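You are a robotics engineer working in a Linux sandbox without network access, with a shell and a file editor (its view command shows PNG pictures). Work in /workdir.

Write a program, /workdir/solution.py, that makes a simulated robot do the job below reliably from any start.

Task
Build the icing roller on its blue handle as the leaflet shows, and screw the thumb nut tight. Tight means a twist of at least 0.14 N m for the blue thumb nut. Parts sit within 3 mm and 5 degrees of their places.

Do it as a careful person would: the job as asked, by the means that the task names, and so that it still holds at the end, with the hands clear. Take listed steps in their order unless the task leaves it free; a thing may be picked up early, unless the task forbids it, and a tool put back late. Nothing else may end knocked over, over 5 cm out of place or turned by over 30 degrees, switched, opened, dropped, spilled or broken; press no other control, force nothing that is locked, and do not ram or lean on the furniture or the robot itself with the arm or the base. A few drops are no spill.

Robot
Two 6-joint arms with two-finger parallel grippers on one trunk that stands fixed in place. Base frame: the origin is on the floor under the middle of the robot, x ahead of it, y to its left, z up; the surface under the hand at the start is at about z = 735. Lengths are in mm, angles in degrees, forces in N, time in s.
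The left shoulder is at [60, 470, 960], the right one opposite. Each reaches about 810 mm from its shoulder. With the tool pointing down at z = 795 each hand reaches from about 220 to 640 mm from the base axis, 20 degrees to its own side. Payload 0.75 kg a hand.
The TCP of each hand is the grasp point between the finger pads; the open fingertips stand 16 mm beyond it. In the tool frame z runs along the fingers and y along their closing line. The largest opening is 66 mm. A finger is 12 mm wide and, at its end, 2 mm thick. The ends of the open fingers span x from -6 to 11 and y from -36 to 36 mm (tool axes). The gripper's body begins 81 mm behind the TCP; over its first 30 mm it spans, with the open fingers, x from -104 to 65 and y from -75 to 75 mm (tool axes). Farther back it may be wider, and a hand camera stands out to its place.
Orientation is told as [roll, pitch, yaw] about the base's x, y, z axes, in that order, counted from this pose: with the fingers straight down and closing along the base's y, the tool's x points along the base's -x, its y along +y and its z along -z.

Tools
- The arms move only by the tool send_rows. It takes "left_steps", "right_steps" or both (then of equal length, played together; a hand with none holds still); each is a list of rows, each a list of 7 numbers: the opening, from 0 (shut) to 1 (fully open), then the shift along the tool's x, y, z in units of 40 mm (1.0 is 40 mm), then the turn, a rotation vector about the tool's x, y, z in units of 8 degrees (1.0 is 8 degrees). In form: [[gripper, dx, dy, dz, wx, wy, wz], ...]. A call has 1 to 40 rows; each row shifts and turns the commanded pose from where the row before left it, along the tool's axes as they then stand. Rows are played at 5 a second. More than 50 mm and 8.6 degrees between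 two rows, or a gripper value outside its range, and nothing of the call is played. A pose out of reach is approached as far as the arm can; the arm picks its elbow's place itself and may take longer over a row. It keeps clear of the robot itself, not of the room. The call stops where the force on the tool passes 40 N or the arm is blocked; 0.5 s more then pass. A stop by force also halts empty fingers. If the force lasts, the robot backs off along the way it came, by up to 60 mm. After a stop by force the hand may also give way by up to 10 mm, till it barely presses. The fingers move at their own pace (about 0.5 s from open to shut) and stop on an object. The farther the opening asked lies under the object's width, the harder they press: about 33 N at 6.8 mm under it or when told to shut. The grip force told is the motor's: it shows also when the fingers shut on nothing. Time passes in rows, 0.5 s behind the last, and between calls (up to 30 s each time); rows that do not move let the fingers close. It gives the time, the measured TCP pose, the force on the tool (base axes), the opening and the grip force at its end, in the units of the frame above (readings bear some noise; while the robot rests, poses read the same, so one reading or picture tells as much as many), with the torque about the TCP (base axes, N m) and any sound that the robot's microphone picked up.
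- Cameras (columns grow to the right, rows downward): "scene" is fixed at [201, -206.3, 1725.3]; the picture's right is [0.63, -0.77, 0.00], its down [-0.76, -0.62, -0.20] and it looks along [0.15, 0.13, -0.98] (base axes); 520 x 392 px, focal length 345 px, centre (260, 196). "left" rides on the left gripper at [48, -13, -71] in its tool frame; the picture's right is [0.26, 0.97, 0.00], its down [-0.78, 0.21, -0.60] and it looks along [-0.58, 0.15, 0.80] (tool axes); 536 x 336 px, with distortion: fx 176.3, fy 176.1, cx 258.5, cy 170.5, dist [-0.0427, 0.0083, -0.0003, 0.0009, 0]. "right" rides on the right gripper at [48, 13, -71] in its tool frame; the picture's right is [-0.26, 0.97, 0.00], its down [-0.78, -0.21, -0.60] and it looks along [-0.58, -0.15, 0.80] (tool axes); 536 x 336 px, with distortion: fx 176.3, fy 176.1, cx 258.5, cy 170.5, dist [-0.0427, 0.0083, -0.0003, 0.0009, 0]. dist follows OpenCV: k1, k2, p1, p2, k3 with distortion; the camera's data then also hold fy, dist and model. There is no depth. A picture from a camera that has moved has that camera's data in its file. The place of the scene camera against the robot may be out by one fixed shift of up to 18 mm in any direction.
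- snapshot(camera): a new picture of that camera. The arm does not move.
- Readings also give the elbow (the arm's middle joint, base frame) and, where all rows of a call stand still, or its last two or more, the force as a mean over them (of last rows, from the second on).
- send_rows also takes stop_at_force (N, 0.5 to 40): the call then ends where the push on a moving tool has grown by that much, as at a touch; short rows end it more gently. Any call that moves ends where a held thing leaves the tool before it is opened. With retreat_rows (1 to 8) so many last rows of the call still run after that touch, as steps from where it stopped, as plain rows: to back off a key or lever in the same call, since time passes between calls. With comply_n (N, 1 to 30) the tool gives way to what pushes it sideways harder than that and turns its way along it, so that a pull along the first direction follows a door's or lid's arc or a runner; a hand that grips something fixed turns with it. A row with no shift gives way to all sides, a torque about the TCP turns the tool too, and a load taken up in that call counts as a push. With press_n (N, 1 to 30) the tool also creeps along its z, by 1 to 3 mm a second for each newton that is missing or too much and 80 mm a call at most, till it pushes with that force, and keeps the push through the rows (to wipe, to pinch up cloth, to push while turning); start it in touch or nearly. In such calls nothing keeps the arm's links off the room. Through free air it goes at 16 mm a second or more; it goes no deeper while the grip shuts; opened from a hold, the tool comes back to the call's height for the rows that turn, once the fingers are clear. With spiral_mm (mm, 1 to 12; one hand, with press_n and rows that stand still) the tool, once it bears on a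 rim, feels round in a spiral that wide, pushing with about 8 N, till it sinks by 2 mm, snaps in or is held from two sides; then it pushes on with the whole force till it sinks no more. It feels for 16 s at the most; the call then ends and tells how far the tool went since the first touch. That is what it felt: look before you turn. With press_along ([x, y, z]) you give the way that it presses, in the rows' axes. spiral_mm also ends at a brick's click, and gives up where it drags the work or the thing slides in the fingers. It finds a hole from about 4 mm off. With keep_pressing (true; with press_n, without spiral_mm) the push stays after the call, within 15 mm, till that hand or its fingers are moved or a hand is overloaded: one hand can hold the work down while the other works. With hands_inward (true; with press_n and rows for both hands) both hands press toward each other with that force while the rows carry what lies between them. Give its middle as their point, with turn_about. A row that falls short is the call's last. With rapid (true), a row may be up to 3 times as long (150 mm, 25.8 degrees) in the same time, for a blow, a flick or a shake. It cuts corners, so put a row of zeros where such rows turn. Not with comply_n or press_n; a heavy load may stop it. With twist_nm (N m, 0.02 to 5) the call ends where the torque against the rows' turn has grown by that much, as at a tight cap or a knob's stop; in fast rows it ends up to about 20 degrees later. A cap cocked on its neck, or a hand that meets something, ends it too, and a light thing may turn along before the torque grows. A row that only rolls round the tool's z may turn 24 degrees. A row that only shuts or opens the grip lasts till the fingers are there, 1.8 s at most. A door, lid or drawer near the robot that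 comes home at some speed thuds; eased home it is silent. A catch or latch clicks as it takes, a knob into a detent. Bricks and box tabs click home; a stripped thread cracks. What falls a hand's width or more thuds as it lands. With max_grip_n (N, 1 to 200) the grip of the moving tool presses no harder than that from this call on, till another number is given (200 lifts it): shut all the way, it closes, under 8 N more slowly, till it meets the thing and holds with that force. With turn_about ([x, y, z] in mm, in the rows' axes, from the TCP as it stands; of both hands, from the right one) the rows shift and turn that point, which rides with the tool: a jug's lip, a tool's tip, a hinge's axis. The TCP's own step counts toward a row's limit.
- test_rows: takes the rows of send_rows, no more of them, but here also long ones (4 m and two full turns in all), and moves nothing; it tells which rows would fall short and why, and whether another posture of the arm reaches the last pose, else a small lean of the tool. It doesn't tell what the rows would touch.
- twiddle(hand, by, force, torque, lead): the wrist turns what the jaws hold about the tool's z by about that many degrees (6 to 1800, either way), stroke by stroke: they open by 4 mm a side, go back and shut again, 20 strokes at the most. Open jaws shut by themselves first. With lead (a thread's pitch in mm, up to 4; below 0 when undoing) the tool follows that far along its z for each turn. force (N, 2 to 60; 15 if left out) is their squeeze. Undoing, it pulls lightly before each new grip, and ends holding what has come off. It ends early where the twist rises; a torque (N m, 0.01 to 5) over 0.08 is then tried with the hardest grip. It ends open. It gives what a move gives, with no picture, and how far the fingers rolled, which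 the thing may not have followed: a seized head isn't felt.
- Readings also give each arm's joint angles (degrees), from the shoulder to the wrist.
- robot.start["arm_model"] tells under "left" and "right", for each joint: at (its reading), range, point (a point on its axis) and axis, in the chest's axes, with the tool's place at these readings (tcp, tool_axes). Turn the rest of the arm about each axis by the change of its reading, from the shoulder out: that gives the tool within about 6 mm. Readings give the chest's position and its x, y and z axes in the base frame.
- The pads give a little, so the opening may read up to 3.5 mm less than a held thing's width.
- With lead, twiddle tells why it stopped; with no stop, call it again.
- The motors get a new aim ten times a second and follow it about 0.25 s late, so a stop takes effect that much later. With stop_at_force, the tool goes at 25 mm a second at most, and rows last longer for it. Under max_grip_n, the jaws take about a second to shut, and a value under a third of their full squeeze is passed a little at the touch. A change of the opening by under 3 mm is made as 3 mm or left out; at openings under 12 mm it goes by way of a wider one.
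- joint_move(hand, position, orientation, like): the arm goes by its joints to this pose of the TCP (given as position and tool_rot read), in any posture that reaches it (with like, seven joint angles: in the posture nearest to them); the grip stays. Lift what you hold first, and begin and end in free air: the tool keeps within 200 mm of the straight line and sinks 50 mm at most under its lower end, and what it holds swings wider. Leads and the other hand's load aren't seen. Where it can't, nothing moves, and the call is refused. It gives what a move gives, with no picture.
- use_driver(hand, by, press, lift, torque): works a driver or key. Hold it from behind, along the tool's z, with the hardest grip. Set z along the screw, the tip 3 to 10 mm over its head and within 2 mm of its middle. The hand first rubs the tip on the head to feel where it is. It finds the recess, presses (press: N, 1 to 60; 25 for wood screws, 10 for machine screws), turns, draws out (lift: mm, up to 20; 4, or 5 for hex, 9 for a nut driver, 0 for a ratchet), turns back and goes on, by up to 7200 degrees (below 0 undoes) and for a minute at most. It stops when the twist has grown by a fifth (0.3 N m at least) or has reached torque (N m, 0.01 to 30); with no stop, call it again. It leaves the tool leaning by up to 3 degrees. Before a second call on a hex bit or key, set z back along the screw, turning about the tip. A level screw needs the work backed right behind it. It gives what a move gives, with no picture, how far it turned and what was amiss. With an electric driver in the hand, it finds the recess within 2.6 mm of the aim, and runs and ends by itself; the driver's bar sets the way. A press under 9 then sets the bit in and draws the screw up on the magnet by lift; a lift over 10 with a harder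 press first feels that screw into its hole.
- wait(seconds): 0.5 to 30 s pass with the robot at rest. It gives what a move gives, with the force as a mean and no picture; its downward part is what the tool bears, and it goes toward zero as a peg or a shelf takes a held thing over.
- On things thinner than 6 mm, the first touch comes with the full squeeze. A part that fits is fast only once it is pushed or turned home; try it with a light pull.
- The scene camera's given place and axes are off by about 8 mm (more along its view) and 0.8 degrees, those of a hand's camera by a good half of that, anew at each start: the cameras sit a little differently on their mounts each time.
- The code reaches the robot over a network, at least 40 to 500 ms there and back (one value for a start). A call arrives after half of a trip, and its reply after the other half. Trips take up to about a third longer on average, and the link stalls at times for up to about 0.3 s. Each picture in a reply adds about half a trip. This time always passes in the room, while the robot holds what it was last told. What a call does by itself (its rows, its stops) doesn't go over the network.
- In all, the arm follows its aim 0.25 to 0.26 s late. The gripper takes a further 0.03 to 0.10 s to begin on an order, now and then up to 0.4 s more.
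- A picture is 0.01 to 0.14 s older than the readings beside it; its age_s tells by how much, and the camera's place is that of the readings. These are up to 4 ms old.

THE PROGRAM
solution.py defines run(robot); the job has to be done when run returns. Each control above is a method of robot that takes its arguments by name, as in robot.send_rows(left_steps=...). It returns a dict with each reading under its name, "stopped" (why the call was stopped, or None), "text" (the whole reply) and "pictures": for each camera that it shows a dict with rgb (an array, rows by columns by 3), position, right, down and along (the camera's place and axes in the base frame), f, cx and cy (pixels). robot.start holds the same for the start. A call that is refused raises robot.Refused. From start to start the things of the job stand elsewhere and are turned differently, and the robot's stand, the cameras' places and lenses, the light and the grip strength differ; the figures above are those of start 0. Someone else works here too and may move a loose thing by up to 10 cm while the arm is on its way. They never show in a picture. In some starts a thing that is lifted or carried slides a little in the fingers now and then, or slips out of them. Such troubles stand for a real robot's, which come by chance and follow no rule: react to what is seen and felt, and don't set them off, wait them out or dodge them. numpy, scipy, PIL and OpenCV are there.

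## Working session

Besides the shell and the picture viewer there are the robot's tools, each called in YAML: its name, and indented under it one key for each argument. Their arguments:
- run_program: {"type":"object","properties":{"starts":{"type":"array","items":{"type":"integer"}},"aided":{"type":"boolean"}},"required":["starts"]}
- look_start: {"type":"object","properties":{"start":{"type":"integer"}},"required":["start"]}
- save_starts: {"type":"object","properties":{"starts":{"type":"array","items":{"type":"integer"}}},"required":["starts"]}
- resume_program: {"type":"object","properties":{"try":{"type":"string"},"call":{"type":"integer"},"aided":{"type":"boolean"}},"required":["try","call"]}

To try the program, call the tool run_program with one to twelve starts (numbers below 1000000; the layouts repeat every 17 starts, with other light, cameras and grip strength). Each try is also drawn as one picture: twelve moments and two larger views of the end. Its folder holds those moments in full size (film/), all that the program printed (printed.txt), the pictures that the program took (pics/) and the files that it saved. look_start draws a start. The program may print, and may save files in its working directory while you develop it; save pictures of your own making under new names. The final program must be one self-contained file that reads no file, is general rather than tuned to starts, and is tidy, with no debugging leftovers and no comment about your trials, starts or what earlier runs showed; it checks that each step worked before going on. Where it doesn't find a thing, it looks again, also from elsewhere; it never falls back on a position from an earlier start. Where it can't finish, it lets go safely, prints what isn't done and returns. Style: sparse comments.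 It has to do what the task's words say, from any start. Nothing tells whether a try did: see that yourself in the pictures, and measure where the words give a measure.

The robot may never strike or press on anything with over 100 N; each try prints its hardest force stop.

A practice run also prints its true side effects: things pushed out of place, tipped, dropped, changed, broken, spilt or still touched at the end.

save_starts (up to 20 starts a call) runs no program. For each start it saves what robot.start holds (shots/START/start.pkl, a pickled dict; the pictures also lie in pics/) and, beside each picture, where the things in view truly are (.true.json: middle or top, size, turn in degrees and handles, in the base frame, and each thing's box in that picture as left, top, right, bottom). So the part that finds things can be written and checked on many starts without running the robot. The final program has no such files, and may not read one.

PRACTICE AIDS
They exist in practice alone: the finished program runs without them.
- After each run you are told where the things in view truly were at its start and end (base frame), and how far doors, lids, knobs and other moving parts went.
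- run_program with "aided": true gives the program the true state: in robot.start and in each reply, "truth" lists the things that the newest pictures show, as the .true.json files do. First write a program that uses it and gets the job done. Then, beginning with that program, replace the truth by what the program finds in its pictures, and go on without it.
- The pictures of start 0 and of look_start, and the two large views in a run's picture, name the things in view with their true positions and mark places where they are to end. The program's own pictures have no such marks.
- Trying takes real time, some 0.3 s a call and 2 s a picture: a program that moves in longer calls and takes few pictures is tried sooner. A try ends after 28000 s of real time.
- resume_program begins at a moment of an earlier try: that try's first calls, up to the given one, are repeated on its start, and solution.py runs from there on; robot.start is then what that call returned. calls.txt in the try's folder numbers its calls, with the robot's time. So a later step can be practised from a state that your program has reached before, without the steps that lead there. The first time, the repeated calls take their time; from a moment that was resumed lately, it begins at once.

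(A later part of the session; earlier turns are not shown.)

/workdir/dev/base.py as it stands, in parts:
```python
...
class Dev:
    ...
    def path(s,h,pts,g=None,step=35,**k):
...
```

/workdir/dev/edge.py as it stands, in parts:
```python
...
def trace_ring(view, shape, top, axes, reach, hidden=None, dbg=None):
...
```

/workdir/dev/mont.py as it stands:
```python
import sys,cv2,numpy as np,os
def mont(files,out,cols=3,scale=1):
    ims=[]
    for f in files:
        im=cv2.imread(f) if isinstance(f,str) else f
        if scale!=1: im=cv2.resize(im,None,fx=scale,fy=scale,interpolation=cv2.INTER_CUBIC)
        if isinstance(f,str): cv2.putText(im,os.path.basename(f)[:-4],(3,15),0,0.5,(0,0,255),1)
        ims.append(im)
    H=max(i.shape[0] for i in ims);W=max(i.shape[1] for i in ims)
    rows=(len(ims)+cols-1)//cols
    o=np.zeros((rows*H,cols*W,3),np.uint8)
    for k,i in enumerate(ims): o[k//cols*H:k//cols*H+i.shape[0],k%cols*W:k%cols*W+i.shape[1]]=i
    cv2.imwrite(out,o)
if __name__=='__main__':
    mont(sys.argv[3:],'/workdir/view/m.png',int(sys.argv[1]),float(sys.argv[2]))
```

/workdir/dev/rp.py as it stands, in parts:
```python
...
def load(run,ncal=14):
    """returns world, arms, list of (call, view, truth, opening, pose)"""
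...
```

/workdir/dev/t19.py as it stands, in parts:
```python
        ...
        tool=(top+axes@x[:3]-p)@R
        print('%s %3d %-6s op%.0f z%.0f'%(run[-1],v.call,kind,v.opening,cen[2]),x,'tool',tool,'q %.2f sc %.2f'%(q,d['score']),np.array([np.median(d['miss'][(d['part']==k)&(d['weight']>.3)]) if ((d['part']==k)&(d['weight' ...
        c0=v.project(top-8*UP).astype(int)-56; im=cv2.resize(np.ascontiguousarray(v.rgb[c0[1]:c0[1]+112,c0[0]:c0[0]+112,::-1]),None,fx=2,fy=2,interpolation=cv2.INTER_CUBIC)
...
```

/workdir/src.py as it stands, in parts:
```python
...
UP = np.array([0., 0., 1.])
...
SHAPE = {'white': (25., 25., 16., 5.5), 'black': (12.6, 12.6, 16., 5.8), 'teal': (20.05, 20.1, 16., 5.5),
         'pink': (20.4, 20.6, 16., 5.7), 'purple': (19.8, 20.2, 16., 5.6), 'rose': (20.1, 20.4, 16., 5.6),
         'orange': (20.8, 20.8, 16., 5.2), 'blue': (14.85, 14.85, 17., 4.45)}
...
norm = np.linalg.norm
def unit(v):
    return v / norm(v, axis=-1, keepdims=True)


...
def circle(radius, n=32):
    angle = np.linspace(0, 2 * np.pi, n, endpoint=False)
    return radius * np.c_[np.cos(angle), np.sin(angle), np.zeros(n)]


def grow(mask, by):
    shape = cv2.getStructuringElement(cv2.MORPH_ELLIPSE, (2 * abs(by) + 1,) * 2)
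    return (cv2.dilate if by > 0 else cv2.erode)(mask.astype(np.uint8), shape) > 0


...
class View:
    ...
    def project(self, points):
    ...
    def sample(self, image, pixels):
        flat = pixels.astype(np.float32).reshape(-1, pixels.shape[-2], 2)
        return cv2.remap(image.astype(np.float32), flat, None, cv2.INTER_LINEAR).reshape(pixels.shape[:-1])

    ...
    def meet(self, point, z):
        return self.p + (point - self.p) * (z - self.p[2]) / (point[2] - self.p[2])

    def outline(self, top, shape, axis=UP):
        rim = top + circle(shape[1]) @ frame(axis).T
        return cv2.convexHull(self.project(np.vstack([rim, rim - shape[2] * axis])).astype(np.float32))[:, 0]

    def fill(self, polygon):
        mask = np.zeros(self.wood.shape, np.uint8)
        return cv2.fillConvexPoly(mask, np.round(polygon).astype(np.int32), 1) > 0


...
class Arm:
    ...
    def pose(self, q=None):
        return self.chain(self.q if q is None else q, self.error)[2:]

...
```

View /workdir/view/m.png

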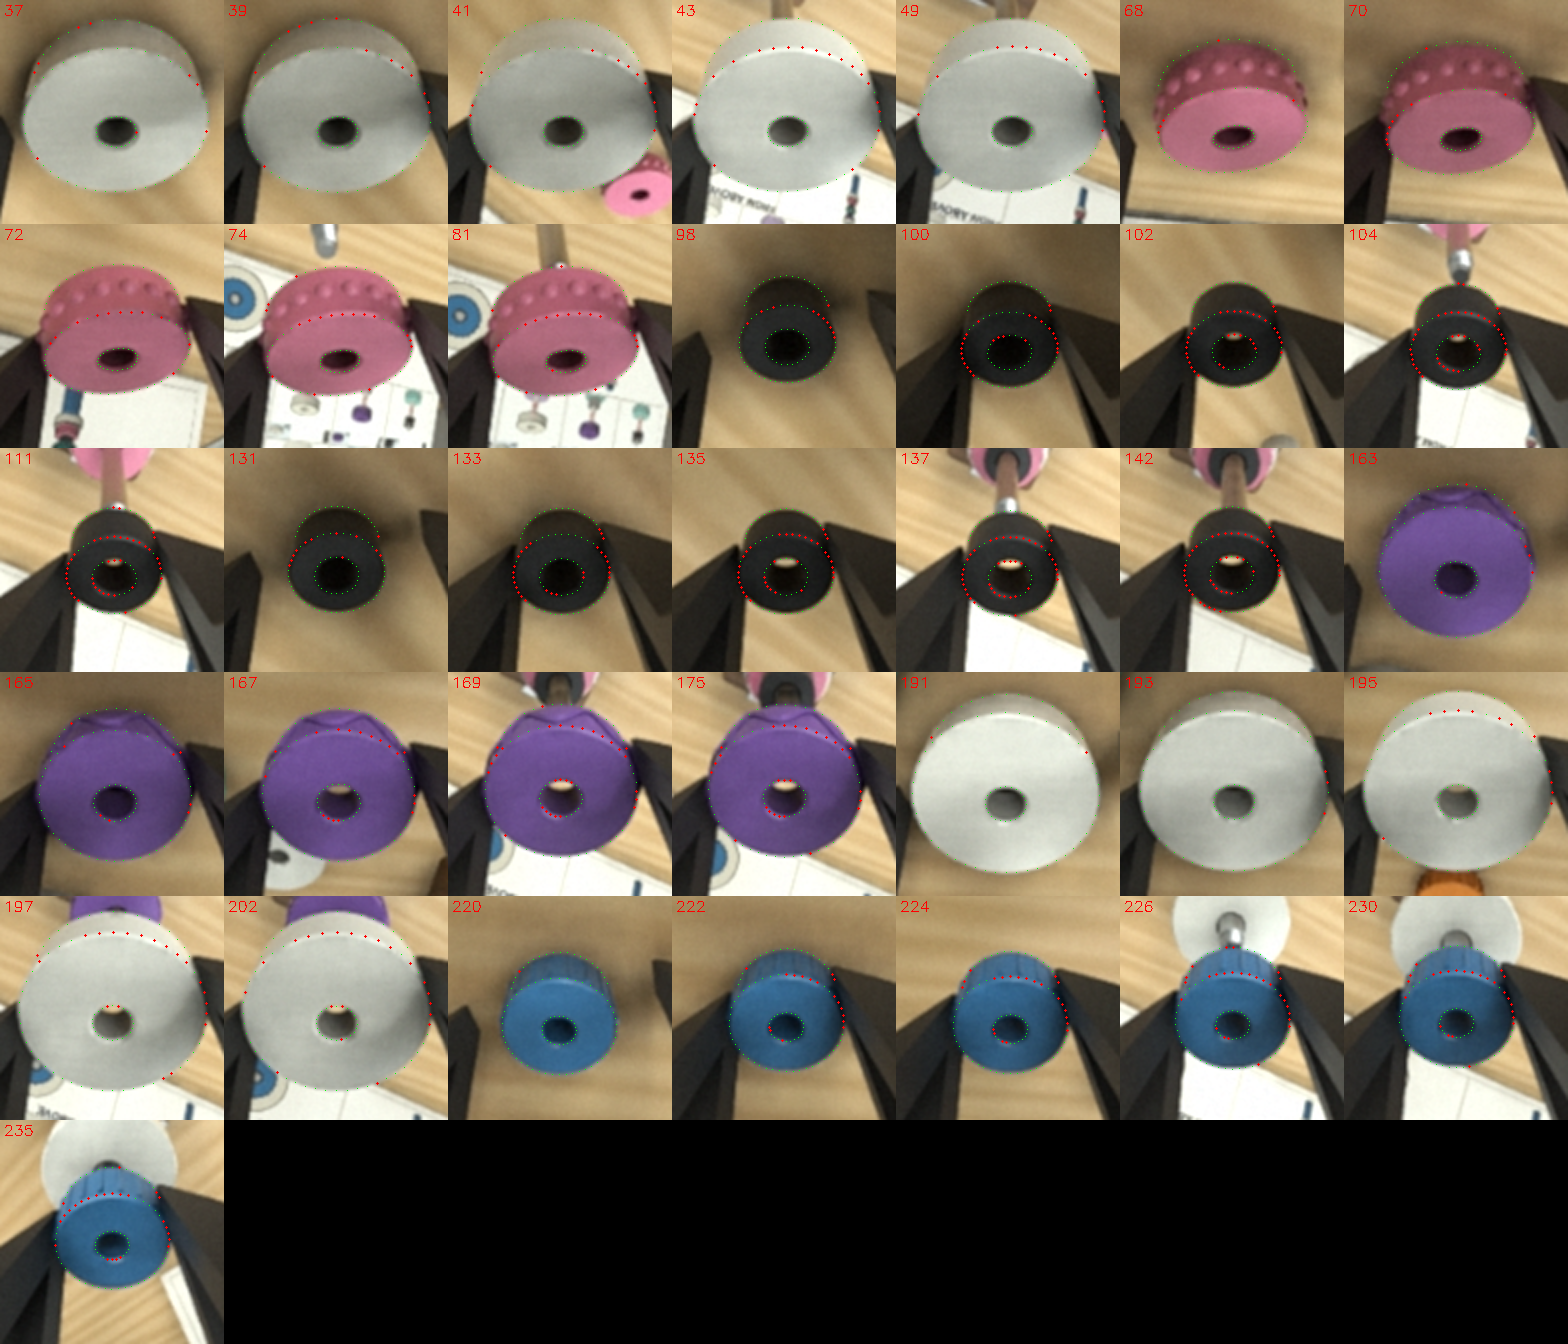

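```bash
cd /workdir; cat > dev/t20.py <<'E'
import sys,time; sys.path.insert(0,'/workdir/dev'); from rp import *; from edge import *
from collections import defaultdict
D=defaultdict(list)
for run in sys.argv[1:]:
    w,arms,V=pickle.load(open(f'/tmp/{run}.pkl','rb'))
    for v in V[13:]:
        p,R=v.source.pose(v.reading)
        for kind,cen,raw in v.T:
            if kind=='handle' or cen[2]>746 or norm(cen-p-12*R[:,2])>75 or norm((cen-p)[:2])>12: continue
            sh=SHAPE[kind]; top=np.r_[cen[:2],735+sh[2]]; y=unit(R[:,1]*[1,1,0]); axes=np.c_[np.cross(y,UP),y,UP]
            d={}; x,q=trace_ring(v,sh,top,axes,(5,5,5,.1),dbg=d)
            far=norm(top-v.p); mm=far/176
            D[kind,far<105].append([x[2],x[0],(x[2]/(v.p[2]-top[2]))*sh[0],q]+[mm*np.median(d['miss'][(d['part']==k)&(d['weight']>.3)]) if ((d['part']==k)&(d['weight']>.3)).any() else 0 for k in range(3)])
    del w,arms,V
np.set_printoptions(precision=2)
for k in sorted(D): print(k,len(D[k]),np.median(D[k],0),np.std(D[k],0)[:3])
E
export OMP_NUM_THREADS=1; python dev/t20.py 009_start0 009_start6 009_start8; python - <<'E'
import json,glob
for f in glob.glob('/workdir/shots/0/pics/*scene.true.json'):
    d=json.load(open(f)); d=d if isinstance(d,list) else d.get('things',d)
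    for x in d:
        if any(k in x['name'] for k in('ring','nut','spacer','handle','block','stand')): print({k:v for k,v in x.items() if k in('name','size','centre','foot_top_z')})
E
```

```text
('black', np.False_) 5 [ 3.96 -1.39  0.37  0.85  0.05 -0.09 -0.01] [0.8  0.65 0.08]
('black', np.True_) 10 [ 1.21 -1.07  0.2   0.74  0.02 -0.03  0.11] [0.78 0.7  0.14]
('blue', np.False_) 2 [ 4.59 -1.43  0.5   0.94  0.01  0.04  0.09] [1.06 0.37 0.11]
('blue', np.True_) 4 [ 2.55 -0.65  0.49  0.91  0.02 -0.06  0.2 ] [0.39 0.76 0.07]
('pink', np.False_) 3 [-0.84  0.12 -0.15  0.9   0.05 -0.55  0.09] [0.95 0.55 0.14]
('pink', np.True_) 6 [-1.    0.79 -0.28  0.76  0.04 -0.22  0.09] [1.06 0.96 0.35]
('purple', np.False_) 3 [ 3.43 -1.    0.49  0.92  0.02 -0.14 -0.01] [0.44 0.71 0.06]
('purple', np.True_) 6 [ 1.31 -0.28  0.33  0.86  0.01 -0.09 -0.  ] [0.67 0.98 0.18]
('teal', np.False_) 2 [ 2.75 -1.22  0.43  0.92  0.04 -0.17  0.11] [0.34 1.21 0.08]
('teal', np.True_) 4 [ 1.1  -0.58  0.37  0.91  0.03 -0.03  0.15] [1.02 0.81 0.38]
('white', np.False_) 6 [-1.19  0.77 -0.23  0.86  0.04 -0.39  0.17] [0.45 0.37 0.08]
('white', np.True_) 10 [-0.68  0.96 -0.25  0.84  0.01 -0.07  0.09] [0.51 0.7  0.18]
{'name': 'white guide ring', 'centre': [562.0, -77.0, 743.0], 'size': [50.0, 50.0, 16.0], 'foot_top_z': [735.0, 751.0]}
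{'name': 'pink pearl ring', 'centre': [332.0, -242.0, 743.0], 'size': [44.0, 42.0, 16.0], 'foot_top_z': [735.0, 751.0]}
{'name': 'black spacer', 'centre': [340.0, -383.0, 743.0], 'size': [26.0, 25.0, 16.0], 'foot_top_z': [735.0, 751.0]}
{'name': 'teal zigzag ring', 'centre': [439.0, -303.0, 743.0], 'size': [44.0, 42.0, 16.0], 'foot_top_z': [735.0, 751.0]}
{'name': 'black spacer', 'centre': [570.0, 122.0, 743.0], 'size': [26.0, 25.0, 16.0], 'foot_top_z': [735.0, 751.0]}
{'name': 'purple wave ring', 'centre': [376.0, 8.0, 743.0], 'size': [44.0, 42.0, 16.0], 'foot_top_z': [735.0, 751.0]}
{'name': 'white guide ring', 'centre': [468.0, 41.0, 743.0], 'size': [50.0, 50.0, 16.0], 'foot_top_z': [735.0, 751.0]}
{'name': 'blue thumb nut', 'centre': [347.0, -127.0, 743.0], 'size': [31.0, 29.0, 17.0], 'foot_top_z': [735.0, 752.0]}
{'name': 'roller handle', 'centre': [440.0, -150.0, 842.0], 'size': [30.0, 30.0, 204.0], 'foot_top_z': [740.0, 944.0]}
{'name': 'orange ribbed ring', 'centre': [520.0, -270.0, 743.0], 'size': [44.0, 42.0, 16.0], 'foot_top_z': [735.0, 751.0]}
{'name': 'teal screw ring', 'centre': [350.0, 273.0, 743.0], 'size': [33.0, 33.0, 16.0], 'foot_top_z': [735.0, 751.0]}
{'name': 'yellow screw ring', 'centre': [420.0, 273.0, 743.0], 'size': [33.0, 33.0, 16.0], 'foot_top_z': [735.0, 751.0]}
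```

```bash
cd /workdir; cat > dev/t21.py <<'E'
import sys,time; sys.path.insert(0,'/workdir/dev'); from rp import *; from edge import *
RIM={'white':(24.8,24.85),'black':(12.85,12.85),'teal':(20.4,20.5),'pink':(20.2,20.7),'purple':(20.15,20.4),'blue':(15.3,15.3),'collar':(15,15)}
tiles=[]
for run in sys.argv[1:]:
    w,arms,V=pickle.load(open(f'/tmp/{run}.pkl','rb'))
    for n,v in enumerate(V[8:]):
        p,R=v.source.pose(v.reading); H=[t[1] for t in v.T if t[0]=='handle']
        if not H: continue
        H=H[0]
        if norm((p-H)[:2])>60 or p[2]<950: continue
        S=sorted([t for t in v.T if t[0]!='handle' and norm((t[1]-H)[:2])<4],key=lambda t:-t[1][2])
        if any(norm(t[1]-p-12*R[:,2])<9 for t in v.T if t[0]!='handle'): continue
        kind=S[0][0] if S else 'collar'
        if kind=='blue': continue
        top=np.r_[H[:2],819.5+16*len(S)]; sh=(*RIM[kind],16 if S else 3,0)
        hid=grow(v.fill(v.outline(np.r_[H[:2],944],(0,7.5,944-top[2]))),1)
        d={}; off=np.array([3,-2,0.]); x,q=trace_ring(v,sh,top+off,np.eye(3),(8,8,6,.1),hid,dbg=d); pt=top+off+x[:3]
        mask=v.masks[{'pink':'rose','purple':'rose','collar':'white'}.get(kind,kind)]; px=v.project(pt+circle(.78*sh[0])); ok=v.sample(hid,px)<.5
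        print('%s %3d %-6s'%(run[-1],v.call,kind),pt-top,'level',v.meet(pt,top[2])-top,'q %.2f sc %.2f col %.2f bl %.2f'%(q,d['score'],v.sample(mask,px)[ok].mean(),np.median(v.sample(v.bluish,px)[ok])))
        c0=v.project(top).astype(int)-37; im=cv2.resize(np.ascontiguousarray(v.rgb[max(c0[1],0):c0[1]+75,c0[0]:c0[0]+75,::-1]),None,fx=3,fy=3,interpolation=cv2.INTER_CUBIC)
        for px,g in zip(d['px'],d['good']): cv2.circle(im,tuple(np.round((px-c0+.5)*3-.5).astype(int)),0 if g else 1,(0,255,0) if g else (0,0,255),-1)
        cv2.putText(im,str(v.call),(3,15),0,.5,(0,0,255),1); tiles.append(im)
    del w,arms,V
from mont import mont; mont(tiles[:28],'/workdir/view/m.png',7)
E
export OMP_NUM_THREADS=1; python dev/t21.py 009_start8 009_start6 009_start0
```

```text
8  24 collar [0.  0.5 0.8] level [0.2 0.4 0. ] q 1.00 sc 1.00 col 1.00 bl 0.42
8  26 collar [-0.2  0.   0.6] level [-0.2 -0.1  0. ] q 0.98 sc 1.00 col 1.00 bl 0.40
8  28 collar [-0.   0.1  2.3] level [0.2 0.8 0. ] q 0.98 sc 1.00 col 1.00 bl 0.40
8  30 collar [-0.2  0.   1.4] level [0.1 0.2 0. ] q 1.00 sc 1.00 col 1.00 bl 0.40
8  32 collar [ 0.1 -0.1  0.8] level [ 0.2 -0.4  0. ] q 1.00 sc 1.00 col 1.00 bl 0.43
8  58 white  [0.1 0.1 1.4] level [ 0.4 -0.   0. ] q 0.85 sc 0.99 col 1.00 bl 0.41
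8  83 pink   [-7.4  3.9 12.8] level [-4.1  2.7  0. ] q 0.53 sc 0.75 col 1.00 bl 0.14
8 115 black  [-1.5  0.7  3.7] level [-0.2  0.2  0. ] q 0.85 sc 0.93 col 1.00 bl 0.49
8 148 teal   [-4.8  2.2  8.7] level [-1.3  0.6  0. ] q 0.76 sc 0.95 col 1.00 bl 1.54
8 178 black  [-1.6  0.6  3.5] level [-0.6  0.3  0. ] q 0.72 sc 0.96 col 1.00 bl 0.52
8 208 purple [-4.7  1.   8.4] level [-2.   0.1  0. ] q 0.70 sc 0.94 col 1.00 bl 0.75
8 235 white  [-0.8  0.7  1. ] level [-0.4  0.6  0. ] q 0.84 sc 0.90 col 1.00 bl 0.44
6  24 collar [-0.8 -0.3  1. ] level [-0.5 -0.2  0. ] q 1.00 sc 1.00 col 1.00 bl 0.41
6  26 collar [-0.3  0.2  0.6] level [-0.2  0.1  0. ] q 1.00 sc 1.00 col 1.00 bl 0.42
6  28 collar [-1.   0.9 -0.6] level [-0.9  0.7  0. ] q 1.00 sc 1.00 col 1.00 bl 0.38
6  30 collar [-0.4  0.2  1. ] level [-0.3  0.4  0. ] q 1.00 sc 1.00 col 1.00 bl 0.39
6  32 collar [-0.3  0.2  1. ] level [0.1 0.2 0. ] q 1.00 sc 1.00 col 1.00 bl 0.42
6  62 white  [-0.4  0.5  0.3] level [-0.3  0.5  0. ] q 0.79 sc 0.98 col 1.00 bl 0.40
6  94 pink   [-0.7  0.8  3.1] level [0.4 1.5 0. ] q 0.92 sc 0.75 col 1.00 bl 0.13
6 124 black  [-1.   0.5  3.7] level [-0.  1.  0.] q 0.73 sc 0.99 col 1.00 bl 0.42
6 155 black  [-3.2 -0.8 -2.7] level [-3.8 -1.1  0. ] q 0.69 sc 0.96 col 0.99 bl 0.33
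6 187 purple [-4.5 -1.1  8.7] level [-2.1 -0.1  0. ] q 0.82 sc 0.86 col 1.00 bl 0.69
6 214 white  [-0.6  0.8  0.4] level [-0.5  0.8  0. ] q 0.77 sc 0.87 col 1.00 bl 0.40
0  24 collar [ 0.2 -0.1  1.6] level [0.5 0.2 0. ] q 1.00 sc 1.00 col 1.00 bl 0.39
0  26 collar [0.1 0.2 1.2] level [ 0.3 -0.   0. ] q 1.00 sc 1.00 col 1.00 bl 0.42
0  28 collar [-0.2 -0.3  3.1] level [-0.7  0.3  0. ] q 1.00 sc 1.00 col 1.00 bl 0.38
0  30 collar [-0.1 -0.3  1.1] level [-0.  -0.1  0. ] q 1.00 sc 1.00 col 1.00 bl 0.38
0  32 collar [ 0.4 -0.1  0.9] level [ 0.7 -0.1  0. ] q 1.00 sc 1.00 col 1.00 bl 0.41
0  45 collar [ 0.1 -0.1  2.5] level [1.  0.5 0. ] q 1.00 sc 1.00 col 1.00 bl 0.35
0  52 collar [-0.3 -0.3  3.3] level [0.9 0.6 0. ] q 0.97 sc 1.00 col 1.00 bl 0.36
0  65 collar [0.4 0.1 1. ] level [0.8 0.4 0. ] q 1.00 sc 1.00 col 1.00 bl 0.38
0  94 pink   [ 0.2 -0.5  2.9] level [ 0.7 -0.2  0. ] q 0.73 sc 0.97 col 1.00 bl 0.13
0 122 black  [-0.9 -0.8  2.9] level [-0.3 -0.5  0. ] q 0.78 sc 1.00 col 1.00 bl 0.39
0 149 teal   [-0.  -0.6  0.8] level [ 0.2 -0.5  0. ] q 0.95 sc 0.97 col 1.00 bl 1.12
0 175 purple [-2.3 -2.1  7.8] level [-0.6 -1.1  0. ] q 0.75 sc 0.87 col 1.00 bl 0.68
0 202 white  [-0.   0.2 -0.3] level [-0.2  0.2  0. ] q 0.98 sc 0.89 col 1.00 bl 0.39
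```

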